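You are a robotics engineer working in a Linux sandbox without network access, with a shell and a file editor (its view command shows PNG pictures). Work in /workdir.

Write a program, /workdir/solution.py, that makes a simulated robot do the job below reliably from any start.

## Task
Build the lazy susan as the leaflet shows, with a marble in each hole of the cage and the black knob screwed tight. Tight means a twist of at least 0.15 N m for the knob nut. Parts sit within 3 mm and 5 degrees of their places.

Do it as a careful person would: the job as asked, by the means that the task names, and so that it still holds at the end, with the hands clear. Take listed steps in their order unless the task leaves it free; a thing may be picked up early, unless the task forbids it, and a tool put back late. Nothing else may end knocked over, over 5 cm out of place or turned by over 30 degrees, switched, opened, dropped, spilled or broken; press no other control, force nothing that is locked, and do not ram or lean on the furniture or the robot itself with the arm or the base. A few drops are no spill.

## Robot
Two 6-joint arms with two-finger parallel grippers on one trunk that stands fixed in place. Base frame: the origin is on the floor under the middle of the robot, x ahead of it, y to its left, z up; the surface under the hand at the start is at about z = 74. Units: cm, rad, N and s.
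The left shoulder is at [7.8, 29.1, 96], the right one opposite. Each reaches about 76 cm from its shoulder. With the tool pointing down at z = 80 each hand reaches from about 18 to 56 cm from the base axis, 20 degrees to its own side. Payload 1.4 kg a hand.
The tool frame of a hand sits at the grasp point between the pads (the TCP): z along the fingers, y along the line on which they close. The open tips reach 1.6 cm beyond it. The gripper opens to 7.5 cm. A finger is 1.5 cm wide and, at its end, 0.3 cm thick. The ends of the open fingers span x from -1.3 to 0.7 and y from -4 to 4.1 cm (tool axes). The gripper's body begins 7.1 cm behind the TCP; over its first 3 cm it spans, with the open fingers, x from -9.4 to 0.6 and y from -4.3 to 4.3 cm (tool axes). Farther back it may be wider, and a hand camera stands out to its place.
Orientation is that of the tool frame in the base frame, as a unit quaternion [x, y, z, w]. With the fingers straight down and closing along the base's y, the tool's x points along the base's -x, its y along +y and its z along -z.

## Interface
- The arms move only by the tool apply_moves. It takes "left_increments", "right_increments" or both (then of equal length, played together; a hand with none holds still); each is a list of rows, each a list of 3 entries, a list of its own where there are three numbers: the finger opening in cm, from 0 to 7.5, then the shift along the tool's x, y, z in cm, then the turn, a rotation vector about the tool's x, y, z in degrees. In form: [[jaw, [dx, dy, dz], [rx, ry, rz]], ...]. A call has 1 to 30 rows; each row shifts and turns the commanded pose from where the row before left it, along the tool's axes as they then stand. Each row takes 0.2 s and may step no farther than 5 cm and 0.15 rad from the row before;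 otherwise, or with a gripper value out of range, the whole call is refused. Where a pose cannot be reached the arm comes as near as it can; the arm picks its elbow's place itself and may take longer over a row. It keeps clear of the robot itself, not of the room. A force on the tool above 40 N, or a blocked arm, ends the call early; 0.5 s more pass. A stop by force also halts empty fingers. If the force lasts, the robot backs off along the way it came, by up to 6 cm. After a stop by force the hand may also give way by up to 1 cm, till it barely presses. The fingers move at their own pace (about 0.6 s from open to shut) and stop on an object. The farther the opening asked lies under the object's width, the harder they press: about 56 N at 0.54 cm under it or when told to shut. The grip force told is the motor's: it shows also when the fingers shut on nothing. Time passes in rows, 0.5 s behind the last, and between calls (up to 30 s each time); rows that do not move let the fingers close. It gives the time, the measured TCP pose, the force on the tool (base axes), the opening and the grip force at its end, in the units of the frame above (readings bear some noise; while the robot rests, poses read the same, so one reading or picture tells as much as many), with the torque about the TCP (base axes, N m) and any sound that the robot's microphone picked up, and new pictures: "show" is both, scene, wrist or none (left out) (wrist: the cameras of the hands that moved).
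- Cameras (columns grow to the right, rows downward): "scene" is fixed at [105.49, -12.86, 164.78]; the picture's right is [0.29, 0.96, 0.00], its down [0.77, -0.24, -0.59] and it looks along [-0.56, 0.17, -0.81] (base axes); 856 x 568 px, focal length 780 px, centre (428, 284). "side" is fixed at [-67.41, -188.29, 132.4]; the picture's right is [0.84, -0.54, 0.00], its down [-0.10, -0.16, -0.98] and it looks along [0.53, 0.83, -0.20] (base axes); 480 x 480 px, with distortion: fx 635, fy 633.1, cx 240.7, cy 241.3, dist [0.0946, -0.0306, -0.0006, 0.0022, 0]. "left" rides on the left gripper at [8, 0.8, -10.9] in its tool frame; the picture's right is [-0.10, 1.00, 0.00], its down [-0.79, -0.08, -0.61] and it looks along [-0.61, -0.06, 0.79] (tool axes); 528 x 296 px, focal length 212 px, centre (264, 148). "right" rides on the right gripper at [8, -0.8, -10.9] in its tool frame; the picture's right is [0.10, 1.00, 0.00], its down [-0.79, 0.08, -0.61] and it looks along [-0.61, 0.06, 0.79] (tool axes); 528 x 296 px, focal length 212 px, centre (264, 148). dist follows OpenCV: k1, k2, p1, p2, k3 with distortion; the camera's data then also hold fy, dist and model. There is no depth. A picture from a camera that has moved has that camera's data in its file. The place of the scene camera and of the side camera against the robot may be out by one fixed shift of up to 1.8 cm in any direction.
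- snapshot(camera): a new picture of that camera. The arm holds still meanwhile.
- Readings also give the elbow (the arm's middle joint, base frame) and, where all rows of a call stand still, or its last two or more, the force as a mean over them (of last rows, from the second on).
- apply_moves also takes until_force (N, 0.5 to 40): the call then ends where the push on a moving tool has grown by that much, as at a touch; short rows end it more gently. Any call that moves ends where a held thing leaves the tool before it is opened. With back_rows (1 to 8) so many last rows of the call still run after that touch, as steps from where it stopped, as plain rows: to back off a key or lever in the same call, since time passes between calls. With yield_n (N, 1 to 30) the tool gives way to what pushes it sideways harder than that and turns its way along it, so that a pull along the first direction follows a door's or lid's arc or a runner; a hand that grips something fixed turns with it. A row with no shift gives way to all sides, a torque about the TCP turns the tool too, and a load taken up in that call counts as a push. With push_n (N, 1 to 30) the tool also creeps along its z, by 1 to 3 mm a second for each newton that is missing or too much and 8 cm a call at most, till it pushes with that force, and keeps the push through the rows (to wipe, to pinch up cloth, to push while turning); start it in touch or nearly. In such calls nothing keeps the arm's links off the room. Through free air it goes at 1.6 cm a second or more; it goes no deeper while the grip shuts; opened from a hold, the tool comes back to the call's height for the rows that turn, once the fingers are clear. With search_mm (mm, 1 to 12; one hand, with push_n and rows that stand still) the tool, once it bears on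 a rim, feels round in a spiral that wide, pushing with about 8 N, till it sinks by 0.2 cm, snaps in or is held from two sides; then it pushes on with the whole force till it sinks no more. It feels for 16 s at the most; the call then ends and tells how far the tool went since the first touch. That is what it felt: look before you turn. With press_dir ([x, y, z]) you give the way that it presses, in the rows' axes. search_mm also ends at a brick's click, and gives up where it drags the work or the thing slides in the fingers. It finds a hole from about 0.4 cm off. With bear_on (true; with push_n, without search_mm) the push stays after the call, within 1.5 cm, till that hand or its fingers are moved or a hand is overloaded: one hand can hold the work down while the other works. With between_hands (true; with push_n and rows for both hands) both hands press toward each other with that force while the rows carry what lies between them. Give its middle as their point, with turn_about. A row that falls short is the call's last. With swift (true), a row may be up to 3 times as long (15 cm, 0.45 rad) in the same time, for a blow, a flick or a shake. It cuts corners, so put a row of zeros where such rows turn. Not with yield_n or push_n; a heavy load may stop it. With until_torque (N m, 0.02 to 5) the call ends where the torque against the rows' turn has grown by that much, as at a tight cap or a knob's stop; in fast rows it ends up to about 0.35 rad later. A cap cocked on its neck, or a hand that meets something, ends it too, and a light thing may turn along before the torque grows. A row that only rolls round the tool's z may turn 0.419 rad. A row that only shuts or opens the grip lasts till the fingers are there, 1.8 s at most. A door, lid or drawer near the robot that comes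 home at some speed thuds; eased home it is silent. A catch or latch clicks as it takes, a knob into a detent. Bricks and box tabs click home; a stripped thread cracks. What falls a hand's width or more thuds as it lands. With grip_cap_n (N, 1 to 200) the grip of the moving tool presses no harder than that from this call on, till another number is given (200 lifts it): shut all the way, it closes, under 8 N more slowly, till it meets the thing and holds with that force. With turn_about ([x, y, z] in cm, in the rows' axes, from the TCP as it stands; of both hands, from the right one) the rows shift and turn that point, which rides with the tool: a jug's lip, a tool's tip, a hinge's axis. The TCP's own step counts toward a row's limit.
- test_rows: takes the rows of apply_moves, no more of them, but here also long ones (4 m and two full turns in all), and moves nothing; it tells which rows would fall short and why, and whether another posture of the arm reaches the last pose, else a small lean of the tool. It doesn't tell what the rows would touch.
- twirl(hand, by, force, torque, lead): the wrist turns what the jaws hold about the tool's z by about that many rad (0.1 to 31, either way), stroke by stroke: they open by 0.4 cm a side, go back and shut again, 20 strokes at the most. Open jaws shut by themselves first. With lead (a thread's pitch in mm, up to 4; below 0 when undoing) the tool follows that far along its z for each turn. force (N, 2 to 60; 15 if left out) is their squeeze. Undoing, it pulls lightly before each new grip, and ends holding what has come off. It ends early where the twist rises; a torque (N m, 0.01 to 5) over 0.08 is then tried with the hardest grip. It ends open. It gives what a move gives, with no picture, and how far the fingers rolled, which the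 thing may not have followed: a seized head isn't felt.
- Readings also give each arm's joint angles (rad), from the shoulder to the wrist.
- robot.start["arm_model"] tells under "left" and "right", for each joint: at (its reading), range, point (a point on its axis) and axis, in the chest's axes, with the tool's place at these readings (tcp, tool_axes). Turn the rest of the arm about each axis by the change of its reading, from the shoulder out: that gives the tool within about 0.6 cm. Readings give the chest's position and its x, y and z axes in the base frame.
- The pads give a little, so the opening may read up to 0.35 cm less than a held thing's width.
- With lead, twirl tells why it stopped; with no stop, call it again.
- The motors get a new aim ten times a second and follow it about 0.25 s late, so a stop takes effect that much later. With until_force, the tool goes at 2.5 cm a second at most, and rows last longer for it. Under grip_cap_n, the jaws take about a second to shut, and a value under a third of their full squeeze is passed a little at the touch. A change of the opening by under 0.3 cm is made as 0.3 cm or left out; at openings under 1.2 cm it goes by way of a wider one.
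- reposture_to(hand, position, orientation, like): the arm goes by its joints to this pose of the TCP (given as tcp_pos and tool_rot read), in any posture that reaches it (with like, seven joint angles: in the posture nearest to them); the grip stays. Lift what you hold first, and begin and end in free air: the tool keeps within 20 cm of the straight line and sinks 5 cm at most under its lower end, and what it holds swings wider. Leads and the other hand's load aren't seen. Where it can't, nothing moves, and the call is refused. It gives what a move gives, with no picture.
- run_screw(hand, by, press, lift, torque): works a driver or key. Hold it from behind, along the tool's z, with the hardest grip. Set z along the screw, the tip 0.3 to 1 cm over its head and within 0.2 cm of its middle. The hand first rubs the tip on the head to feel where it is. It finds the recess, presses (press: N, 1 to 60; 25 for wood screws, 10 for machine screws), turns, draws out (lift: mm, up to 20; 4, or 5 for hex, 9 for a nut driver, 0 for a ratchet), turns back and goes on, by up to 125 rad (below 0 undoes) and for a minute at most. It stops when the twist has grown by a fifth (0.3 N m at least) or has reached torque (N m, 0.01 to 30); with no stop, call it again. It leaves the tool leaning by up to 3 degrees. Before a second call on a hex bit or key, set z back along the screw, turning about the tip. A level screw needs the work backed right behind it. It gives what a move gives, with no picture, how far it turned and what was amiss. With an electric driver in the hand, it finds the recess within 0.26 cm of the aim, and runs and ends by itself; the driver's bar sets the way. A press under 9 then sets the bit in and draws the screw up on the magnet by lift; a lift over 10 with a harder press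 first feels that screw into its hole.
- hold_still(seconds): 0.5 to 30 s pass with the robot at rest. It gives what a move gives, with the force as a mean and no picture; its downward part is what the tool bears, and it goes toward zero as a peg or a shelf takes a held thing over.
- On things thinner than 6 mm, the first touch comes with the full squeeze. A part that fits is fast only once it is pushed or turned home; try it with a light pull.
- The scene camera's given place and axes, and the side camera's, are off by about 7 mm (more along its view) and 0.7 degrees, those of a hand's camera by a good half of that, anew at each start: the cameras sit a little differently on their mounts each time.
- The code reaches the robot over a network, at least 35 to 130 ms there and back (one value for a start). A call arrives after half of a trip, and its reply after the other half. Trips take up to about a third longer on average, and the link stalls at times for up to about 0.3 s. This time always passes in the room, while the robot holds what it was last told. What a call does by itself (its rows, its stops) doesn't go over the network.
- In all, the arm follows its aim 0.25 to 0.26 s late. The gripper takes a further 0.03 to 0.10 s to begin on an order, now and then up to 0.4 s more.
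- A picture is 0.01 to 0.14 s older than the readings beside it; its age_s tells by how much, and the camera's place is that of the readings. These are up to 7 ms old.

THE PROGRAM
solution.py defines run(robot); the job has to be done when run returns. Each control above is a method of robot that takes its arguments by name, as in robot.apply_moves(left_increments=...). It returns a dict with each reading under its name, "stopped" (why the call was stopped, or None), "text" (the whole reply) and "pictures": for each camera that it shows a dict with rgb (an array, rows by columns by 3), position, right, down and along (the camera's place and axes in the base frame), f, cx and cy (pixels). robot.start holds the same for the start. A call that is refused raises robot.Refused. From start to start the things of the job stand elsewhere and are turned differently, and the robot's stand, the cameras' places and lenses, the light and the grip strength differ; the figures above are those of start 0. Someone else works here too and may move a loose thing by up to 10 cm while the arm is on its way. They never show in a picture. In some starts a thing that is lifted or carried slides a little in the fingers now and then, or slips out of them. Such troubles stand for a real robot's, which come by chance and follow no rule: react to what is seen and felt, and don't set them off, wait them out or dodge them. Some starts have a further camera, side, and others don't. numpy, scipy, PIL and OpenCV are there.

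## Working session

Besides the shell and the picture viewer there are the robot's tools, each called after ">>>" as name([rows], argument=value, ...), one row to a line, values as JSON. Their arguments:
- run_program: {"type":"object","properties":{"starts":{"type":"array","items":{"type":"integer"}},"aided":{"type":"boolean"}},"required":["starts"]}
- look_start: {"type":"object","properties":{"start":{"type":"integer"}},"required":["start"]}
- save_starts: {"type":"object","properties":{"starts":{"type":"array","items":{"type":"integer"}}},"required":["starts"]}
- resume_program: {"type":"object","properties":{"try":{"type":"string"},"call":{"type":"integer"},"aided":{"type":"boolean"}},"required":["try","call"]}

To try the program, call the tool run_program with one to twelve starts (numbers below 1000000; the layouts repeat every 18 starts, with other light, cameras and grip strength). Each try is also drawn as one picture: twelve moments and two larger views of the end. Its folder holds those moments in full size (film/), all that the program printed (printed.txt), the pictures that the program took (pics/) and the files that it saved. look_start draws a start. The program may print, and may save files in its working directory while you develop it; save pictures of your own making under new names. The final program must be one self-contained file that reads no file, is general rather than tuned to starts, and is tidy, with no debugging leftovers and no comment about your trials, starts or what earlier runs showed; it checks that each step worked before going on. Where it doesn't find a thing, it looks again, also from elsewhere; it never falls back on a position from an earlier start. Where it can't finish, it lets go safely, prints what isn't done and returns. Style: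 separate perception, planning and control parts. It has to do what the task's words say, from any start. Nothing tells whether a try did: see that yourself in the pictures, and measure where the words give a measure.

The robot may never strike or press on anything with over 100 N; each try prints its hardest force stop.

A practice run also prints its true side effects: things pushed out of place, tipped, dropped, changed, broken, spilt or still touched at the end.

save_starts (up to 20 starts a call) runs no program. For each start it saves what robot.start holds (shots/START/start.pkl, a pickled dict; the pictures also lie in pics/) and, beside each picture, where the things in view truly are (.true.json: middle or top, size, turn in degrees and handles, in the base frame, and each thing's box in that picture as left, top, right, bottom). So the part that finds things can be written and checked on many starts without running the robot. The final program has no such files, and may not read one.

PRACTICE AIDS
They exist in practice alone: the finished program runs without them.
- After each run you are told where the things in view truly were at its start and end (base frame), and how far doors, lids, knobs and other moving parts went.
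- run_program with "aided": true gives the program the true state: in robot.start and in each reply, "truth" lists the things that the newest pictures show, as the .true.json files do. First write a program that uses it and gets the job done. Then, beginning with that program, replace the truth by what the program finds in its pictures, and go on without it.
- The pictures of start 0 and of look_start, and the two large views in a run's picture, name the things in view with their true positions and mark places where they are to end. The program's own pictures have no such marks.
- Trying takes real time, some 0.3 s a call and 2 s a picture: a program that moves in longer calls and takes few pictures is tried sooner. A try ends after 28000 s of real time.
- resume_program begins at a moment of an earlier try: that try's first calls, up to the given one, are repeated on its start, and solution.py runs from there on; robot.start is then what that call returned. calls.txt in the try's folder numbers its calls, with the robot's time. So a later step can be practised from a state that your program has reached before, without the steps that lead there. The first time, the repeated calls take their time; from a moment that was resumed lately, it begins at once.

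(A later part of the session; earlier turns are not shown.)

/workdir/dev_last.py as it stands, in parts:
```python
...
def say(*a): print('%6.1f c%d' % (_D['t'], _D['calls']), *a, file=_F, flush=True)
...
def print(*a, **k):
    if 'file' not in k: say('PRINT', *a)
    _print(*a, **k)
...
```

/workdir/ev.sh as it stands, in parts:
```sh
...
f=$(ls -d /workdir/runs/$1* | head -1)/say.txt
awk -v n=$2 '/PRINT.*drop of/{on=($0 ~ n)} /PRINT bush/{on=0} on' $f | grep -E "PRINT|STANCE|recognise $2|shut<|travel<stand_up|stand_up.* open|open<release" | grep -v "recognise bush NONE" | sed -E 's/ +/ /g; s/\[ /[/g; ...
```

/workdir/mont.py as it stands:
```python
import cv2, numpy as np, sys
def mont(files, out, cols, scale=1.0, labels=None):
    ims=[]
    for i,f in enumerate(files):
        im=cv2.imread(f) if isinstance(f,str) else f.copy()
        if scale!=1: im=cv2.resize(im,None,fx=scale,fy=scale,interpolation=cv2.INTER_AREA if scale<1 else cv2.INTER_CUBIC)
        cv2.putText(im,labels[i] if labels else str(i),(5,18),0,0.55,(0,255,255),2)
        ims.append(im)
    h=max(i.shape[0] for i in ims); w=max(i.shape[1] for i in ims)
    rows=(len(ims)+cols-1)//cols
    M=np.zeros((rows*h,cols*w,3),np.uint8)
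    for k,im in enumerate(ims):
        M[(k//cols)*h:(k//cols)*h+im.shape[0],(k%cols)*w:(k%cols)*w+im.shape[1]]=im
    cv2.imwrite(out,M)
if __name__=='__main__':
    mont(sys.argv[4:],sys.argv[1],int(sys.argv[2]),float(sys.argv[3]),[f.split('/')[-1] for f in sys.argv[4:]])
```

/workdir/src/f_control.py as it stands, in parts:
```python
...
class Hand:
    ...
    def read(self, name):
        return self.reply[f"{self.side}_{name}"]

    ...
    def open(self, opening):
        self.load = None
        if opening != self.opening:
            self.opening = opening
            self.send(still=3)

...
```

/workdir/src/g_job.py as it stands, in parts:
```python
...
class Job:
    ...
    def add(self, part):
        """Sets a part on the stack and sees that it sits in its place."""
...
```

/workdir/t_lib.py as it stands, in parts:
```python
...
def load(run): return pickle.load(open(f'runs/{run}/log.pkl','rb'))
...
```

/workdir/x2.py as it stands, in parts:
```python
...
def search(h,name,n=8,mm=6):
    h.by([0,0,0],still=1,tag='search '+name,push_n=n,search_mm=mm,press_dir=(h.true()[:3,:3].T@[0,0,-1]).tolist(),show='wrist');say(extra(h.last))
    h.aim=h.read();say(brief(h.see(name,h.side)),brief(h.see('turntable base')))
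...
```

```bash
cd /workdir && P=runs/050_start7019/pics && python mont.py v/m7019.png 3 1 $P/204_right.png $P/218_left.png $P/219_right.png $P/244_right.png $P/261_right.png $P/281_right.png $P/287_right.png $P/292_right.png $P/298_right.png $P/303_right.png $P/308_right.png $P/315_right.png $P/317_right.png $P/319_right.png $P/334_right.png; sed -n 219,320p runs/050_start7019/calls.txt | awk '{printf "%s:%s ", $1,$2}'
```

```text
219:370.8 220:371.7 221:372.7 222:373.9 223:374.6 224:375.8 225:376.8 226:377.7 227:378.7 228:379.6 229:380.6 230:381.7 231:382.6 232:383.6 233:384.6 234:385.6 235:386.5 236:387.5 237:388.4 238:389.4 239:390.6 240:391.7 241:393.1 242:393.9 243:395.0 244:396.2 245:397.4 246:398.5 247:399.9 248:400.6 249:402.1 250:403.3 251:404.4 252:405.8 253:406.6 254:407.9 255:409.1 256:410.2 257:411.6 258:412.4 259:413.7 260:415.0 261:416.2 262:417.7 263:418.5 264:419.9 265:421.0 266:422.2 267:423.7 268:424.5 269:425.6 270:426.6 271:427.9 272:429.3 273:431.3 274:432.1 275:434.2 276:434.9 277:436.6 278:437.4 279:439.5 280:440.3 281:441.9 282:442.7 283:444.8 284:445.5 285:447.2 286:447.9 287:450.2 288:450.9 289:452.6 290:453.4 291:455.6 292:456.3 293:460.9 
```

View /workdir/v/m7019.png

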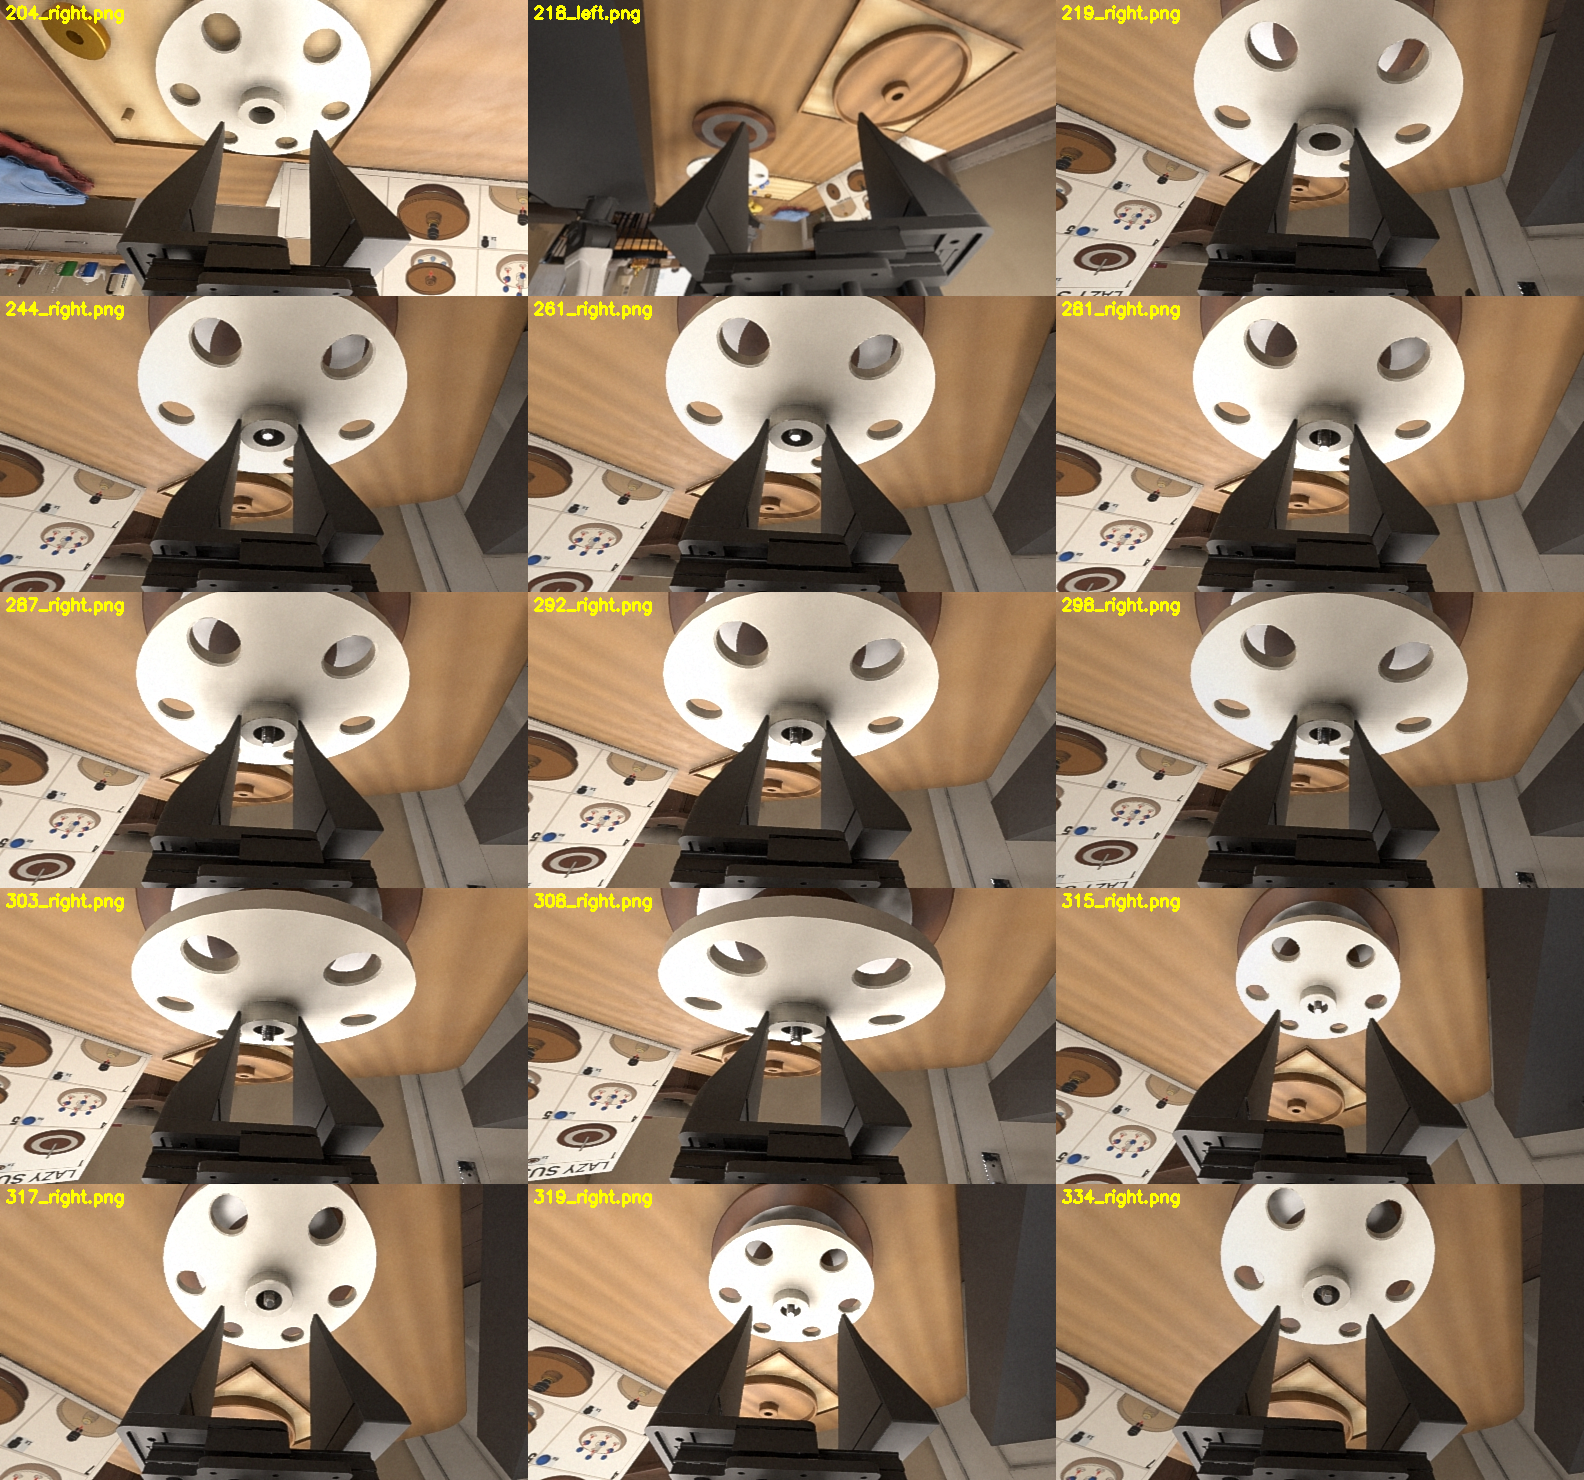

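```bash
cd /workdir; python - <<'EOF'
import json,glob,numpy as np
np.set_printoptions(precision=2,suppress=True)
fs=sorted(glob.glob('runs/050_start7019/pics/*_right.json')+glob.glob('runs/050_start7019/pics/*_left.json'))
k=0
for f in fs:
    n=int(f.split('/')[-1][:3])
    if n==0: continue
    j=json.load(open(f))
    if n>=194: print(f.split('/')[-1],k,j['position'],'pitch %.1f'%np.degrees(np.arcsin(-j['along'][2])),'roll %.1f'%np.degrees(np.arcsin(j['right'][2])))
    k+=1
EOF
grep -m3 LOOK runs/052_start7019/say.txt; ls runs/052_start7019/pics | sed -n 9,14p; grep -n 'press_home' runs/052_start7019/say.txt | head -60 | cut -c1-170
```

```text
194_right.json 48 [23.56, -8.43, 99.71] pitch 37.8 roll -1.8
197_right.json 49 [24.37, -7.15, 95.78] pitch 26.9 roll -3.2
198_left.json 50 [24.89, 44.07, 104.11] pitch 28.8 roll 5.5
201_right.json 51 [46.45, -30.32, 93.2] pitch 26.0 roll -3.4
204_right.json 52 [48.87, -30.48, 88.0] pitch 26.4 roll -3.5
218_left.json 53 [24.89, 44.06, 104.11] pitch 28.8 roll 5.5
219_right.json 54 [24.41, -7.05, 96.12] pitch 25.5 roll -3.2
244_right.json 55 [24.78, -6.47, 92.1] pitch 27.1 roll -3.2
261_right.json 56 [24.71, -6.48, 92.11] pitch 27.3 roll -3.3
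281_right.json 57 [24.65, -6.78, 90.87] pitch 25.0 roll -3.5
287_right.json 58 [24.37, -6.97, 90.43] pitch 22.7 roll -3.7
292_right.json 59 [24.28, -7.11, 90.09] pitch 21.1 roll -3.9
298_right.json 60 [24.21, -7.32, 89.76] pitch 19.3 roll -4.1
303_right.json 61 [24.17, -7.39, 89.34] pitch 17.4 roll -4.2
308_right.json 62 [24.07, -7.55, 88.91] pitch 15.3 roll -4.2
315_right.json 63 [23.59, -8.29, 99.58] pitch 37.5 roll -1.5
317_right.json 64 [26.75, -4.27, 97.08] pitch 46.1 roll -1.3
319_right.json 65 [23.51, -8.28, 99.31] pitch 38.8 roll -2.3
321_right.json 66 [26.8, -4.21, 97.27] pitch 45.0 roll -1.5
323_right.json 67 [23.64, -8.3, 99.38] pitch 39.1 roll -2.2
325_right.json 68 [26.75, -4.32, 97.16] pitch 44.5 roll -1.5
327_right.json 69 [23.55, -8.32, 99.5] pitch 39.3 roll -2.2
329_right.json 70 [26.88, -4.15, 97.19] pitch 44.7 roll -1.4
331_right.json 71 [23.47, -8.36, 99.52] pitch 38.8 roll -2.2
334_right.json 72 [26.83, -4.21, 97.16] pitch 44.9 roll -1.3
  13.1 c6 LOOK 0 right survey<candidates<move_base
  17.8 c8 LOOK 1 right survey<candidates<move_base
  23.5 c10 LOOK 2 right survey<candidates<move_base
008_right.json
008_right.png
010_right.json
010_right.png
013_right.json
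013_right.png
283: 276.1 c145  . r advance<press_home<attempt n 3 p [29.96  1.56 86.41] yt 53 32 lag [-0.03  0.    0.14] F [-0.2 -0.6  3. ] Tz 0.07 w 1.84 
284: 277.3 c146  . r advance<press_home<attempt n 3 p [29.92  1.49 85.88] yt 53 32 lag [-0.04 -0.01  0.1 ] F [0.2 0.2 2. ] Tz 0.06 w 1.84 
285: 278.4 c147  . r advance<press_home<attempt n 3 p [29.91  1.48 85.37] yt 53 32 lag [-0.05 -0.    0.09] F [ 0.8 -0.8  2.6] Tz 0.1 w 1.84 
286: 279.6 c148  . r advance<press_home<attempt n 3 p [29.92  1.46 84.95] yt 53 32 lag [-0.04 -0.02  0.17] F [-0.1 -0.6  3. ] Tz 0.05 w 1.84 
287: 280.8 c149  . r advance<press_home<attempt n 3 p [29.93  1.45 84.42] yt 53 32 lag [-0.03 -0.02  0.14] F [-0.5 -1.3  3.1] Tz 0.07 w 1.84 
288: 281.9 c150  . r advance<press_home<attempt n 3 p [29.9   1.46 83.93] yt 53 32 lag [-0.05 -0.02  0.15] F [ 0.3 -0.3  2.7] Tz 0.09 w 1.84 
289: 283.1 c151  . r advance<press_home<attempt n 3 p [29.86  1.5  83.39] yt 53 32 lag [-0.09  0.03  0.11] F [-0.6 -0.2  2.8] Tz 0.05 w 1.84 
290: 284.2 c152  . r advance<press_home<attempt n 3 p [29.92  1.44 82.96] yt 53 32 lag [-0.05 -0.    0.18] F [-0.4 -0.7  3.5] Tz 0.05 w 1.84 
291: 285.4 c153  . r advance<press_home<attempt n 3 p [29.94  1.43 82.43] yt 53 32 lag [-0.03 -0.02  0.15] F [ 0.3 -0.7  2.7] Tz 0.03 w 1.84 
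292: 286.6 c154  . r advance<press_home<attempt n 3 p [29.87  1.46 81.96] yt 53 32 lag [-0.09 -0.    0.18] F [-0.3 -0.1  2.9] Tz 0.05 w 1.84 
293: 287.7 c155  . r advance<press_home<attempt n 3 p [29.9   1.44 81.46] yt 53 32 lag [-0.07 -0.01  0.17] F [ 1.1 -0.2  3.6] Tz 0.05 w 1.84 
294: 288.9 c156  . r advance<press_home<attempt n 3 p [29.93  1.44 80.92] yt 53 32 lag [-0.04 -0.02  0.13] F [0.1 0.9 2.7] Tz 0.06 w 1.84 
295: 290.1 c157  . r advance<press_home<attempt n 3 p [29.9   1.48 80.52] yt 53 32 lag [-0.06  0.01  0.14] F [-0.4 -0.8  2.7] Tz 0.1 w 1.84 
296: 291.0 c158  . r advance<press_home<attempt n 2 p [29.93  1.42 80.26] yt 53 32 lag [-0.03 -0.03  0.17] F [-0.5  0.5  2.2] Tz 0.02 w 1.84 
297: 292.0 c159  . r advance<press_home<attempt n 2 p [29.96  1.42 80.01] yt 53 32 lag [ 0.01 -0.07  0.23] F [-1.3 -0.1 10.3] Tz 0.03 w 1.84 
298: 292.9 c160  . r ease<release<press_home n 2 p [29.95  1.45 80.04] yt 53 32 lag [-0.   -0.04  0.05] F [1.1 1.8 4.5] Tz 0.01 w 1.84 
299: 294.3 c161  . r open<release<press_home n 3 p [29.89  1.47 80.04] yt 53 32 lag [-0.06 -0.02  0.05] F [-0.2  0.4  1.5] Tz 0.0 w 4.03 
300: 295.7 c162  . r move<release<press_home n 4 p [30.01  1.65 82.35] yt 53 33 lag [ 0.05  0.15 -0.11] F [ 0.7 -0.6 -3.7] Tz 0.04 w 4.03 
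379: 364.7 c217  . r advance<press_home<attempt n 3 p [29.6   1.23 82.88] yt 53 18 lag [-0.04 -0.11  0.08] F [-0.2  0.2  1.4] Tz 0.02 w 3.71 
380: 365.8 c218  . r advance<press_home<attempt n 3 p [29.59  1.12 82.55] yt 53 18 lag [-0.04 -0.17  0.25] F [-0.9 -1.3  7.2] Tz -0.02 w 3.71 
381: 367.0 c219  . r advance<press_home<attempt n 3 p [29.61  1.15 82.42] yt 53 19 lag [-0.01 -0.18  0.62] F [-1.2 -1.1 16.3] Tz 0.02 w 3.71 
382: 368.2 c220  . r advance<press_home<attempt n 3 p [29.65  1.23 82.13] yt 53 19 lag [ 0.06 -0.1   0.85] F [-2.5 -3.8 19.6] Tz 0.03 w 3.71 
383: 369.3 c221  . r advance<press_home<attempt n 3 p [29.59  1.22 81.64] yt 53 19 lag [ 0.05 -0.06  0.86] F [-2.  -3.9 20.6] Tz -0.04 w 3.71 
384: 370.5 c222  . r advance<press_home<attempt n 3 p [29.6   1.19 81.17] yt 53 19 lag [ 0.08 -0.04  0.89] F [-2.4 -4.2 20.3] Tz 0.02 w 3.71 
385: 371.7 c223  . r advance<press_home<attempt n 3 p [29.63  1.15 80.65] yt 53 19 lag [ 0.14 -0.06  0.87] F [-2.2 -3.1 20.9] Tz -0.03 w 3.71 
386: 372.9 c224  . r advance<press_home<attempt n 3 p [29.57  1.22 80.15] yt 53 19 lag [0.12 0.02 0.87] F [-3.  -2.8 20.8] Tz 0.02 w 3.71 
387: 374.0 c225  . r advance<press_home<attempt n 3 p [29.59  1.18 79.67] yt 53 19 lag [0.16 0.02 0.9 ] F [-3.1 -3.4 20. ] Tz -0.06 w 3.71 
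388: 375.2 c226  . r advance<press_home<attempt n 3 p [29.59  1.2  79.12] yt 53 19 lag [0.18 0.07 0.85] F [-2.7 -2.7 20.8] Tz 0.01 w 3.71 
389: 376.1 c227  . r advance<press_home<attempt n 2 p [29.58  1.18 78.87] yt 53 19 lag [0.19 0.09 0.89] F [-2.7 -2.7 20.2] Tz -0.01 w 3.71 
390: 377.1 c228  . r advance<press_home<attempt n 2 p [29.61  1.2  78.5 ] yt 53 19 lag [0.25 0.13 0.82] F [-1.9 -2.7 21.1] Tz 0.03 w 3.71 
391: 378.1 c229  . r advance<press_home<attempt n 2 p [29.59  1.19 78.36] yt 53 19 lag [0.26 0.15 0.89] F [-1.2 -2.8 21.3] Tz -0.03 w 3.71 
392: 379.1 c230  . r ease<release<press_home n 2 p [29.59  1.23 78.5 ] yt 53 20 lag [0.27 0.19 0.54] F [-0.9 -1.  11.9] Tz 0.02 w 3.71 
393: 380.0 c231  . r ease<release<press_home n 2 p [29.62  1.26 78.54] yt 53 20 lag [0.3  0.22 0.33] F [-3.3 -2.8  7.3] Tz -0.06 w 3.71 
394: 381.0 c232  . r ease<release<press_home n 2 p [29.61  1.29 78.59] yt 53 20 lag [0.29 0.24 0.25] F [ 0.5 -0.3  4.3] Tz 0.04 w 3.71 
395: 382.3 c233  . r open<release<press_home n 3 p [29.87  1.12 78.64] yt 53 20 lag [0.55 0.07 0.3 ] F [-0.1 -1.7  3.6] Tz 0.0 w 6.01 
396: 383.7 c234  . r move<release<press_home n 4 p [29.63  0.98 80.63] yt 53 19 lag [ 0.3  -0.06 -0.24] F [ 1.   0.7 -3.9] Tz 0.01 w 6.01 
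670: 697.0 c428  . l advance<press_home<attempt n 3 p [29.69  1.77 83.3 ] yt -50 3 lag [ 0.07 -0.21 -0.06] F [-0.5 -0.6 -2. ] Tz 0.02 w 4.25 
671: 698.2 c429  . l advance<press_home<attempt n 3 p [29.65  1.8  82.92] yt -50 3 lag [ 0.04 -0.19  0.06] F [-0.9  0.2 -0.8] Tz 0.02 w 4.25 
672: 699.3 c430  . l advance<press_home<attempt n 3 p [29.68  1.81 82.36] yt -50 3 lag [ 0.06 -0.19  0.  ] F [-0.7 -0.7 -2.2] Tz 0.07 w 4.25 
673: 700.5 c431  . l advance<press_home<attempt n 3 p [29.63  1.81 81.91] yt -50 3 lag [ 0.02 -0.2   0.02] F [-2.4  2.  -1.9] Tz 0.05 w 4.25 
674: 701.5 c432  . l advance<press_home<attempt n 2 p [29.66  1.8  81.65] yt -50 3 lag [ 0.04 -0.21  0.06] F [ 0.4  0.2 -1. ] Tz 0.04 w 4.25 
675: 702.4 c433  . l advance<press_home<attempt n 2 p [29.68  1.77 81.42] yt -50 4 lag [ 0.06 -0.24  0.14] F [-1.4 -0.4  1.5] Tz 0.08 w 4.25 
676: 703.6 c434  . l advance<press_home<attempt n 2 p [29.69  1.84 81.31] yt -50 4 lag [ 0.08 -0.2   0.32] F [ 2.8 -5.6  7. ] Tz -0.02 w 4.25 
677: 704.5 c435  . l advance<press_home<attempt n 2 p [29.65  1.88 81.24] yt -50 3 lag [ 0.07 -0.12  0.47] F [ 1.2 -2.5 10.5] Tz 0.01 w 4.25 
678: 705.5 c436  . l ease<release<press_home n 2 p [29.67  1.87 81.29] yt -50 4 lag [ 0.09 -0.13  0.3 ] F [ 0.4 -1.6  6.9] Tz 0.0 w 4.25 
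679: 706.5 c437  . l ease<release<press_home n 2 p [29.67  1.88 81.29] yt -50 4 lag [ 0.09 -0.12  0.17] F [-0.8 -1.2  6.6] Tz 0.05 w 4.25 
680: 707.4 c438  . l ease<release<press_home n 2 p [29.66  1.83 81.33] yt -50 4 lag [ 0.08 -0.18  0.09] F [ 1.4 -3.3  3.8] Tz 0.02 w 4.25 
681: 708.8 c439  . l open<release<press_home n 3 p [29.71  1.93 81.3 ] yt -50 4 lag [ 0.13 -0.07  0.06] F [-1.4  1.3  2.5] Tz 0.09 w 6.55 
682: 710.2 c440  . l move<release<press_home n 4 p [29.65  1.97 83.36] yt -50 3 lag [ 0.06 -0.05 -0.38] F [-0.4 -1.  -2.9] Tz 0.07 w 6.55 
830: 868.5 c530  . r advance<press_home<attempt n 3 p [29.73  1.27 83.7 ] yt 53 12 lag [-0.17 -0.23  0.09] F [1.1 2.  0.1] Tz -0.03 w 2.99 
831: 869.4 c531  . r advance<press_home<attempt n 2 p [29.73  1.25 83.67] yt 53 12 lag [-0.19 -0.24  0.18] F [0.4 1.2 1.1] Tz -0.03 w 2.99 
832: 870.4 c532  . r advance<press_home<attempt n 2 p [29.72  1.25 83.6 ] yt 53 12 lag [-0.22 -0.25  0.19] F [0.4 0.6 2.2] Tz -0.03 w 2.99 
833: 871.4 c533  . r advance<press_home<attempt n 2 p [29.77  1.19 83.38] yt 53 12 lag [-0.21 -0.32  0.26] F [-1.6  0.   1.8] Tz -0.02 w 2.99 
834: 872.4 c534  . r advance<press_home<attempt n 2 p [29.75  1.23 83.19] yt 53 12 lag [-0.23 -0.33  0.37] F [-2.9 -4.4  6.1] Tz 0.0 w 2.99 
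835: 873.3 c535  . r advance<press_home<attempt n 2 p [29.74  1.2  83.12] yt 53 12 lag [-0.25 -0.39  0.61] F [ 0.4  2.7 12.6] Tz 0.01 w 2.99 
836: 874.3 c536  . r ease<release<press_home n 2 p [29.75  1.2  83.19] yt 53 12 lag [-0.24 -0.39  0.41] F [-0.9  0.6  7.4] Tz -0.01 w 2.99 
837: 875.2 c537  . r ease<release<press_home n 2 p [29.75  1.22 83.22] yt 53 12 lag [-0.25 -0.37  0.31] F [2.3 4.1 7.6] Tz 0.0 w 2.99 
838: 876.2 c538  . r ease<release<press_home n 2 p [29.77  1.21 83.24] yt 53 12 lag [-0.22 -0.38  0.18] F [-2.7 -2.6  1.4] Tz -0.02 w 2.99 
839: 877.6 c539  . r open<release<press_home n 3 p [29.86  1.38 83.3 ] yt 53 12 lag [-0.13 -0.21  0.26] F [-4.2 -5.4  0.6] Tz -0.06 w 5.0 
840: 878.9 c540  . r move<release<press_home n 4 p [30.13  1.66 85.43] yt 53 13 lag [ 0.14  0.07 -0.09] F [ 0.4  0.6 -3.1] Tz -0.07 w 5.0 
```

```bash
cd /workdir && cat x_catch.py; cat peek.py | head -50; python - <<'EOF'
import glob,re,collections
H=collections.Counter()
for f in sorted(glob.glob('runs/*/say.txt')):
    if int(f[5:8])<25: continue
    L=open(f).read().split('\n')
    n=collections.Counter();seen=set()
    for l in L:
        m=re.search(r' \. [lr] (\S+) .* w ([\d.]+)',l)
        if not m: continue
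        w=float(m.group(2));part='cage' if abs(w-3.7)<.2 else 'top' if abs(w-4.26)<.2 else 'bush' if abs(w-1.87)<.2 else 'washer' if abs(w-3.05)<.2 else None
        if part and m.group(1).startswith('advance<press_home'): seen.add(part)
        if part and m.group(1).startswith('creep<lift_off<press_home'): n[part]+=1
    for p in seen: H[p,n[p]]+=1
    if n: print(f[5:-8],dict(n))
print(sorted(H.items()))
EOF
```

```text
_thread=Job.thread
def _th(s,hand):
    _thread(s,hand)
    if hand.load.shape is not CAGE: return
    for k in range(8):
        s.lift_off(hand)
        hand.settle(s.over_bolt(hand,hand.load,7.5-0.5),0.1)
        hand.creep(0.25*rotation(k*2.4*UP)[0])
        for _ in range(9):
            if hand.push>11: break
            hand.creep(-0.2*UP)
        h=s.foot_height(hand); say('PROVOKE',k,'%.2f'%h,hand.push)
        if h>6.42: return
Job.thread=_th
import numpy as np
def run(robot):
    s=robot.start
    print([s['left_'+k] for k in ('tcp_pos','ft_force','torque')], s['time_s'], [l for l in s['text'].split('\n') if 'sound' in l or 'heard' in l])
    r=robot.apply_moves(right_increments=[[7.5,[0,0,0],[0,0,0]]], show='both')
    print(r['left_tcp_pos'], r['left_ft_force'], [(t['name'][-4:],t['centre'],t['tilt']) for t in r['truth'] if t['name'] in ('turntable top','marble','marble cage','bush','turntable base')])
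025_start1010 {'cage': 1}
026_start2021 {'bush': 2}
027_start2028 {'cage': 1}
027_start3008 {'cage': 1}
027_start3013 {'cage': 2}
028_start3028 {'bush': 1}
034_start4017 {'cage': 5}
034_start4028 {'bush': 1, 'top': 3}
035_start4028 {'bush': 1, 'cage': 1}
035_start4031 {'cage': 3}
036_start4015 {'bush': 3}
036_start4020 {'cage': 1}
036_start4028 {'bush': 2}
038_start5009 {'bush': 1}
047_start5012 {'cage': 1}
048_start4028 {'bush': 2}
048_start5004 {'bush': 2}
052_start7016 {'bush': 6}
[(('bush', 0), 73), (('bush', 1), 4), (('bush', 2), 4), (('bush', 3), 1), (('bush', 6), 1), (('cage', 0), 58), (('cage', 1), 6), (('cage', 2), 1), (('cage', 3), 1), (('cage', 5), 1), (('top', 0), 65), (('top', 3), 1), (('washer', 0), 42)]
```

```bash
cd /workdir && for r in 034_start4017 035_start4031 027_start3013; do echo $r; awk '/press_home/ && / w 3\.[67]/{p=1} p&&/ease<release/{exit} p' runs/$r/say.txt | grep -v 'EXTRA\|LOOK' | sed -E 's/ +/ /g; s/\[ /[/g; s/ \]/]/g; s/<(attempt|repeat|press_home)//g; s/^ ?[0-9.]+ //; s/ Tz.*//' | cut -c1-175 | head -48; done
```

```text
034_start4017
c216 . r advance n 3 p [30.13 -1.57 83.04] yt 50 22 lag [-0.23 -0.07 0.43] F [-1.9 -2.3 20.5]
c217 . r advance n 3 p [30.03 -1.6 82.78] yt 50 22 lag [-0.32 -0.12 0.67] F [-4.2 -6.2 26.8]
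c218 . r creep<lift_off n 4 p [30.12 -1.54 83.23] yt 50 24 lag [-0.17 -0. -0.18] F [2. 2.6 4.6]
c219 . r look<look n 1 p [30.12 -1.54 83.23] yt 50 24 lag [-0.17 -0. -0.18] F [2. 2.2 2.9]
c219 FIT 54 measure_load cage [30.26 -1.36 80.78] sup 0.96 sd [0. 0. 0.] err [-0.94 -0.36 0.08] tilt 1/0.4 moved [0.04 0.01 -0.02] [-0.14 1.24 0.32] 0.1s
c220 . r advance n 3 p [30.12 -1.58 83.11] yt 50 24 lag [-0.18 -0.04 0.2] F [-3.4 -2.2 13.5]
c221 . r advance n 3 p [30.08 -1.6 83.01] yt 50 24 lag [-0.22 -0.08 0.6] F [-3.8 -4.2 23.2]
c222 . r advance n 3 p [30.05 -1.7 82.57] yt 50 24 lag [-0.28 -0.21 0.65] F [-5.2 -6.3 27.9]
c223 . r creep<lift_off n 4 p [30.2 -1.63 83.17] yt 50 26 lag [-0.07 -0.08 -0.09] F [0.4 2.5 8.1]
c224 . r look<look n 1 p [30.2 -1.63 83.17] yt 50 26 lag [-0.07 -0.08 -0.09] F [0.5 1.1 7.3]
c224 FIT 55 measure_load cage [30.33 -1.44 80.72] sup 0.96 sd [0. 0. 0.] err [-0.85 -0.44 0.02] tilt 2/1.3 moved [0.07 0.01 -0.03] [-0.01 2.7 0.72] 0.1s
c225 . r settle n 2 p [30.09 -1.57 83.17] yt 50 27 lag [-0.12 -0.06 -0.07] F [-0.5 -1.2 7.]
c226 . r creep<settle n 2 p [30.09 -1.58 83.16] yt 50 27 lag [-0.2 -0.05 -0.07] F [-0.4 -1.7 7.4]
c227 . r creep<settle n 2 p [30.1 -1.57 83.16] yt 50 27 lag [-0.25 -0.02 -0.07] F [-1.4 -2.5 7.1]
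c228 . r advance n 3 p [30.03 -1.56 83.06] yt 50 27 lag [-0.32 -0.01 0.33] F [-2.3 -5.3 18.8]
c229 . r advance n 3 p [30.06 -1.64 82.85] yt 50 27 lag [-0.33 -0.08 0.61] F [-4.8 -6.4 26.8]
c230 . r advance n 3 p [29.98 -1.67 82.51] yt 50 26 lag [-0.44 -0.15 0.77] F [-6.3 -7.6 32.2]
c231 . r creep<lift_off n 5 p [30.04 -1.52 83.17] yt 50 29 lag [-0.32 0.06 -0.05] F [1.4 0.5 8.3]
c232 . r look<look n 1 p [30.04 -1.52 83.16] yt 50 29 lag [-0.32 0.06 -0.05] F [0.9 0. 8.]
c232 FIT 56 measure_load cage [30.2 -1.32 80.72] sup 0.94 sd [0. 0. 0.] err [-0.98 -0.3 0.02] tilt 2/1.6 moved [0.08 -0. -0.03] [0.53 3.36 0.89] 0.1s
c233 . r settle n 2 p [30.08 -1.63 83.18] yt 50 30 lag [-0.28 0.14 0.] F [0. 1.2 7.4]
c234 . r creep<settle n 2 p [30.1 -1.67 83.17] yt 50 30 lag [-0.22 0.19 0.01] F [0.6 0.8 8.]
c235 . r creep<settle n 2 p [30.1 -1.67 83.17] yt 50 30 lag [-0.16 0.26 0.03] F [1.6 0.5 8.7]
c236 . r creep<settle n 2 p [30.11 -1.69 83.19] yt 50 31 lag [-0.09 0.31 0.06] F [1.1 1.2 6.8]
c237 . r creep<settle n 2 p [30.07 -1.68 83.18] yt 50 31 lag [-0.05 0.38 0.09] F [0. 1.3 8.6]
c238 . r creep<settle n 2 p [30.1 -1.72 83.16] yt 49 31 lag [0.03 0.41 0.1] F [1.2 1.4 8.6]
c239 . r creep<settle n 2 p [30.1 -1.72 83.16] yt 49 31 lag [0.1 0.45 0.1] F [0.4 1.6 8.3]
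c240 . r advance n 3 p [30.09 -1.75 83.07] yt 49 31 lag [0.09 0.42 0.51] F [-3. -2.3 18.3]
c241 . r advance n 3 p [30.07 -1.84 82.72] yt 49 31 lag [0.07 0.32 0.65] F [-5.2 -5.7 27.7]
c242 . r advance n 3 p [29.99 -1.79 82.49] yt 49 31 lag [-0.03 0.29 0.92] F [-9.7 -11.7 36.]
c243 . r creep<lift_off n 5 p [30.13 -1.69 83.15] yt 50 33 lag [0.16 0.46 -0.01] F [1.3 2.5 4.9]
c244 . r look<look n 1 p [30.13 -1.69 83.15] yt 50 33 lag [0.16 0.46 -0.01] F [1.2 2.8 4.7]
c244 FIT 57 measure_load cage [30.32 -1.45 80.73] sup 0.90 sd [0. 0. 0.] err [-0.96 -0.43 0.03] tilt 2/1.8 moved [0.12 0. -0.08] [0.92 4.88 1.13] 0.1s
c245 . r settle n 2 p [29.93 -1.66 83.18] yt 50 35 lag [0.19 0.53 0.07] F [2.9 2.8 3.1]
c246 . r creep<settle n 2 p [29.92 -1.67 83.18] yt 50 35 lag [0.22 0.6 0.1] F [2.9 2.9 4.]
c247 . r creep<settle n 2 p [29.98 -1.72 83.19] yt 50 36 lag [0.34 0.62 0.16] F [2.7 3.1 2.9]
c248 . r creep<settle n 2 p [29.88 -1.66 83.18] yt 50 36 lag [0.34 0.72 0.2] F [-0.6 -1.7 1.4]
c249 . r creep<settle n 2 p [29.89 -1.69 83.19] yt 50 36 lag [0.37 0.78 0.26] F [1. 0.9 0.4]
c250 . r creep<settle n 2 p [29.89 -1.71 83.17] yt 50 36 lag [0.4 0.82 0.29] F [2.2 1.7 2.3]
c251 . r creep<settle n 2 p [29.86 -1.7 83.17] yt 50 36 lag [0.4 0.87 0.32] F [2.4 3.5 3.6]
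c252 . r advance n 3 p [29.93 -1.75 83.] yt 50 36 lag [0.47 0.82 0.65] F [-2.7 -2.2 17.9]
c253 . r advance n 3 p [29.86 -1.82 82.75] yt 50 36 lag [0.43 0.72 0.9] F [-5.1 -7.4 26.9]
c254 . r advance n 3 p [29.82 -1.81 82.45] yt 50 36 lag [0.39 0.67 1.1] F [-8.7 -11.7 35.1]
c255 . r creep<lift_off n 5 p [29.71 -1.89 83.05] yt 50 37 lag [0.34 0.65 0.12] F [3.1 3.7 -1.4]
c256 . r look<look n 1 p [29.71 -1.89 83.05] yt 50 37 lag [0.34 0.65 0.12] F [4. 3. -2.3]
c256 FIT 58 measure_load cage [29.97 -1.59 80.66] sup 0.76 sd [0. 0.01 0.] err [-1. -0.36 0.06] tilt 3/2.5 moved [0.08 -0. -0.06] [0.67 4.89 0.81] 0.1s
c257 . r settle n 2 p [29.77 -1.98 82.97] yt 50 39 lag [0.31 0.38 0.08] F [4.2 4.4 -1.8]
c258 . r creep<settle n 2 p [29.7 -1.84 82.92] yt 50 39 lag [0.18 0.25 -0.03] F [-2.6 -5.1 1.3]
035_start4031
c217 . r advance n 3 p [29.82 1.39 83.04] yt 53 19 lag [0.12 -0.17 0.49] F [0.2 0.3 17.3]
c218 . r advance n 3 p [29.76 1.43 82.99] yt 53 19 lag [0.08 -0.17 0.95] F [-1.4 -1.8 22.1]
c219 . r advance n 3 p [29.7 1.36 82.69] yt 53 19 lag [0. -0.24 1.13] F [-3.8 -5.2 28.]
c220 . r creep<lift_off n 4 p [29.74 1.46 83.17] yt 53 21 lag [0.07 -0.09 0.33] F [1.6 2.5 7.2]
c221 . r look<look<review_load n 1 p [29.74 1.46 83.17] yt 53 21 lag [0.07 -0.09 0.33] F [1.7 2.1 7.8]
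c221 FIT 55 measure_load cage [29.87 1.63 80.76] sup 0.81 sd [0. 0. 0.01] err [-2.63 0.54 0.06] tilt 1/0.8 moved [0.04 0. -0.02] [0.37 2.29 0.22] 0.1s
c222 . r creep<settle n 2 p [29.76 1.43 83.17] yt 53 21 lag [0.11 -0.05 0.34] F [1.7 3.3 6.8]
c223 . r creep<settle n 2 p [29.8 1.42 83.15] yt 53 21 lag [0.19 0. 0.32] F [1.6 3. 9.2]
c224 . r creep<settle n 2 p [29.8 1.42 83.15] yt 53 21 lag [0.26 0.06 0.29] F [1.4 2.5 8.9]
c225 . r creep<settle n 2 p [29.78 1.42 83.15] yt 53 21 lag [0.32 0.11 0.28] F [1.5 2. 9.]
c226 . r creep<settle n 2 p [29.76 1.42 83.17] yt 53 22 lag [0.36 0.17 0.29] F [1.3 2.9 8.1]
c227 . r creep<settle n 2 p [29.72 1.42 83.17] yt 53 22 lag [0.37 0.24 0.3] F [2.3 2.4 8.8]
c228 . r creep<settle n 2 p [29.75 1.41 83.2] yt 53 22 lag [0.41 0.3 0.33] F [2.7 4. 5.8]
c229 . r advance n 3 p [29.72 1.36 83.06] yt 53 22 lag [0.39 0.26 0.7] F [-0.3 -0.2 16.1]
c230 . r advance n 3 p [29.68 1.34 82.93] yt 53 22 lag [0.33 0.22 1.07] F [-2.9 -4.1 25.6]
c231 . r advance n 3 p [29.66 1.19 82.54] yt 53 22 lag [0.27 0.04 1.17] F [-3.9 -4.1 28.1]
c232 . r creep<lift_off n 4 p [29.67 1.39 83.15] yt 53 23 lag [0.31 0.28 0.49] F [2.4 1.8 12.]
c233 . r look<look<review_load n 1 p [29.68 1.38 83.15] yt 53 24 lag [0.32 0.27 0.49] F [1.5 1.4 11.4]
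c233 FIT 56 measure_load cage [29.88 1.62 80.76] sup 0.85 sd [0. 0. 0.01] err [-2.64 0.51 0.06] tilt 1/1.6 moved [0.01 -0. -0.01] [0.03 0.55 0.02] 0.1s
c234 . r advance n 3 p [29.66 1.36 83.] yt 53 24 lag [0.3 0.25 0.83] F [-4.3 -6.8 20.1]
c235 . r advance n 3 p [29.57 1.31 82.7] yt 53 23 lag [0.2 0.19 1.02] F [-4.3 -4.1 28.3]
c236 . r creep<lift_off n 4 p [29.76 1.32 83.24] yt 53 25 lag [0.43 0.23 0.25] F [1.7 3.3 3.8]
c237 . r look<look<review_load n 1 p [29.76 1.32 83.24] yt 53 25 lag [0.43 0.23 0.25] F [1.3 2.9 3.6]
c237 FIT 57 measure_load cage [29.98 1.59 80.85] sup 0.83 sd [0. 0. 0.01] err [-2.55 0.46 0.05] tilt 2/2.4 moved [0. -0. 0.] [-0. 0.09 0.05] 0.1s
c238 . r settle n 2 p [29.64 1.12 83.21] yt 53 23 lag [0.36 0.15 0.14] F [-4.5 -4.5 -0.5]
c239 . r creep<settle n 2 p [29.67 1.11 83.22] yt 53 23 lag [0.34 0.07 0.11] F [-3.5 -3.7 -0.7]
c240 . r creep<settle n 2 p [29.66 1.14 83.21] yt 53 23 lag [0.29 0.02 0.07] F [-4.1 -5.5 0.3]
c241 . r creep<settle n 2 p [29.73 1.19 83.26] yt 53 23 lag [0.33 0. 0.08] F [-4.9 -4.2 -1.3]
c242 . r advance n 3 p [29.65 1.12 83.09] yt 53 23 lag [0.25 -0.07 0.41] F [-0.6 -0.7 13.3]
c243 . r advance n 3 p [29.74 1.19 82.63] yt 53 23 lag [0.28 -0.02 0.47] F [-1.8 -1.1 8.2]
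c244 . r advance n 3 p [29.77 1.25 82.26] yt 53 23 lag [0.33 0.07 0.6] F [-4.8 -5.6 13.2]
c245 . r advance n 3 p [29.78 1.23 81.76] yt 53 24 lag [0.35 0.1 0.61] F [-2.7 -2.1 14.3]
c246 . r advance n 3 p [29.77 1.22 81.29] yt 53 24 lag [0.38 0.14 0.64] F [-2.7 -1.6 14.7]
c247 . r advance n 3 p [29.75 1.21 80.77] yt 53 24 lag [0.38 0.18 0.61] F [-2.9 -1.8 14.5]
c248 . r advance n 3 p [29.76 1.22 80.28] yt 53 24 lag [0.4 0.24 0.62] F [-4.1 -5.4 12.8]
c249 . r advance n 3 p [29.77 1.24 79.85] yt 53 24 lag [0.43 0.32 0.69] F [-2.3 -1.5 14.]
c250 . r advance n 3 p [29.77 1.21 79.36] yt 53 24 lag [0.46 0.34 0.69] F [-2.4 -1.2 14.2]
c251 . r advance n 2 p [29.78 1.2 79.04] yt 53 24 lag [0.5 0.38 0.68] F [-2.2 -3.3 14.3]
c252 . r advance n 2 p [29.78 1.21 78.75] yt 53 24 lag [0.53 0.42 0.68] F [-3. -1.3 14.5]
c253 . r advance n 2 p [29.75 1.18 78.58] yt 53 24 lag [0.52 0.43 0.8] F [-2.1 -0.8 16.8]
c254 . r advance n 2 p [29.77 1.2 78.32] yt 53 24 lag [0.56 0.48 0.84] F [-3.4 -4.2 19.6]
027_start3013
c223 . r advance n 3 p [29.9 -1.67 83.15] yt 50 23 lag [-0.13 -0.32 0.61] F [-2.9 -2.4 19.7]
c224 . r advance n 3 p [29.95 -1.78 82.92] yt 50 23 lag [-0.1 -0.42 0.88] F [-4.6 -4.8 27.6]
c225 . r creep<lift_off n 4 p [29.94 -1.7 83.31] yt 50 24 lag [-0.04 -0.27 -0.09] F [1.9 3.1 2.]
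c226 . r look<look n 1 p [29.95 -1.7 83.31] yt 50 24 lag [-0.03 -0.27 -0.09] F [2.5 3.5 2.1]
c226 FIT 54 measure_load cage [30.25 -1.35 80.86] sup 0.87 sd [0. 0. 0.01] moved [0.09 0.01 -0.06] [0.19 3.91 1.12] 0.1s
c227 . r settle n 2 p [29.78 -1.69 83.35] yt 50 27 lag [0.05 -0.21 -0.04] F [2.8 2.3 2.3]
c228 . r creep<settle n 2 p [29.78 -1.68 83.35] yt 50 27 lag [0.14 -0.18 0.02] F [3.1 3.4 1.5]
c229 . r creep<settle n 2 p [29.76 -1.69 83.34] yt 50 27 lag [0.2 -0.15 0.07] F [3.7 3.2 1.1]
c230 . r creep<settle n 2 p [29.76 -1.71 83.32] yt 50 28 lag [0.27 -0.13 0.1] F [0.3 0.8 3.]
c231 . r creep<settle n 2 p [29.73 -1.68 83.32] yt 50 28 lag [0.32 -0.09 0.14] F [0.5 0.7 2.5]
c232 . r creep<settle n 2 p [29.71 -1.67 83.35] yt 50 28 lag [0.37 -0.03 0.21] F [1.9 1.1 5.8]
c233 . r creep<settle n 2 p [29.71 -1.67 83.35] yt 50 28 lag [0.41 0.03 0.27] F [-1.9 -4.9 3.1]
c234 . r advance n 3 p [29.71 -1.7 83.2] yt 50 28 lag [0.4 -0. 0.63] F [-4.4 -7. 15.4]
c235 . r advance n 3 p [29.67 -1.75 82.96] yt 50 27 lag [0.35 -0.08 0.89] F [-3.6 -6. 27.6]
c236 . r creep<lift_off n 4 p [29.56 -1.88 83.32] yt 50 29 lag [0.31 -0.12 -0.11] F [3.3 2.9 -2.6]
c237 . r look<look n 1 p [29.56 -1.86 83.33] yt 50 29 lag [0.3 -0.11 -0.11] F [2.9 2.2 -2.4]
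c237 FIT 55 measure_load cage [29.98 -1.37 80.91] sup 0.85 sd [0. 0.01 0.01] moved [0.02 -0.01 0.01] [0.17 0.77 0.16] 0.1s
c238 . r creep<settle n 2 p [29.67 -1.8 83.42] yt 50 29 lag [0.25 -0.13 -0.01] F [-0.9 -2.1 -2.4]
c239 . r creep<settle n 2 p [29.69 -1.83 83.4] yt 50 29 lag [0.21 -0.18 0.06] F [-3. -3.4 -0.8]
c240 . r creep<settle n 2 p [29.67 -1.88 83.24] yt 50 29 lag [0.13 -0.3 -0.04] F [-3.5 -4.7 0.1]
c241 . r creep<settle n 2 p [29.74 -1.8 83.27] yt 50 29 lag [0.14 -0.32 -0.08] F [-3.5 -3.6 -0.8]
c242 . r advance n 3 p [29.67 -1.88 82.96] yt 50 28 lag [0.08 -0.4 0.11] F [-0.7 0.4 4.]
c243 . r advance n 3 p [29.72 -1.8 82.67] yt 50 29 lag [0.08 -0.37 0.32] F [-1.3 -2.7 11.4]
c244 . r advance n 3 p [29.73 -1.84 82.36] yt 50 28 lag [0.07 -0.41 0.51] F [-4.3 -5. 20.]
c245 . r advance n 3 p [29.74 -1.86 81.81] yt 50 28 lag [0.06 -0.47 0.46] F [-4.6 -4.6 20.4]
c246 . r advance n 3 p [29.71 -1.81 81.29] yt 50 28 lag [0.02 -0.47 0.44] F [-4.5 -5.6 20.2]
c247 . r advance n 3 p [29.71 -1.8 80.77] yt 50 28 lag [-0.01 -0.48 0.42] F [-4.7 -5.6 20.3]
c248 . r advance n 3 p [29.69 -1.82 80.25] yt 50 28 lag [-0.05 -0.5 0.4] F [-4.8 -5.4 20.6]
c249 . r advance n 3 p [29.72 -1.8 79.72] yt 50 28 lag [-0.07 -0.51 0.37] F [-6. -5.9 20.7]
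c250 . r advance n 3 p [29.7 -1.8 79.24] yt 50 28 lag [-0.1 -0.53 0.39] F [-5.4 -6. 21.3]
c251 . r advance n 2 p [29.74 -1.83 79.04] yt 50 28 lag [-0.12 -0.57 0.3] F [-4.4 -4.9 20.8]
c252 . r advance n 2 p [29.72 -1.82 78.73] yt 50 28 lag [-0.15 -0.6 0.29] F [-6.5 -7.2 20.6]
c253 . r advance n 2 p [29.67 -1.77 78.53] yt 50 28 lag [-0.23 -0.59 0.39] F [-4. -5.8 24.6]
c254 . r advance n 2 p [29.67 -1.83 78.38] yt 50 28 lag [-0.29 -0.65 0.45] F [-5.4 -8.4 30.]
```

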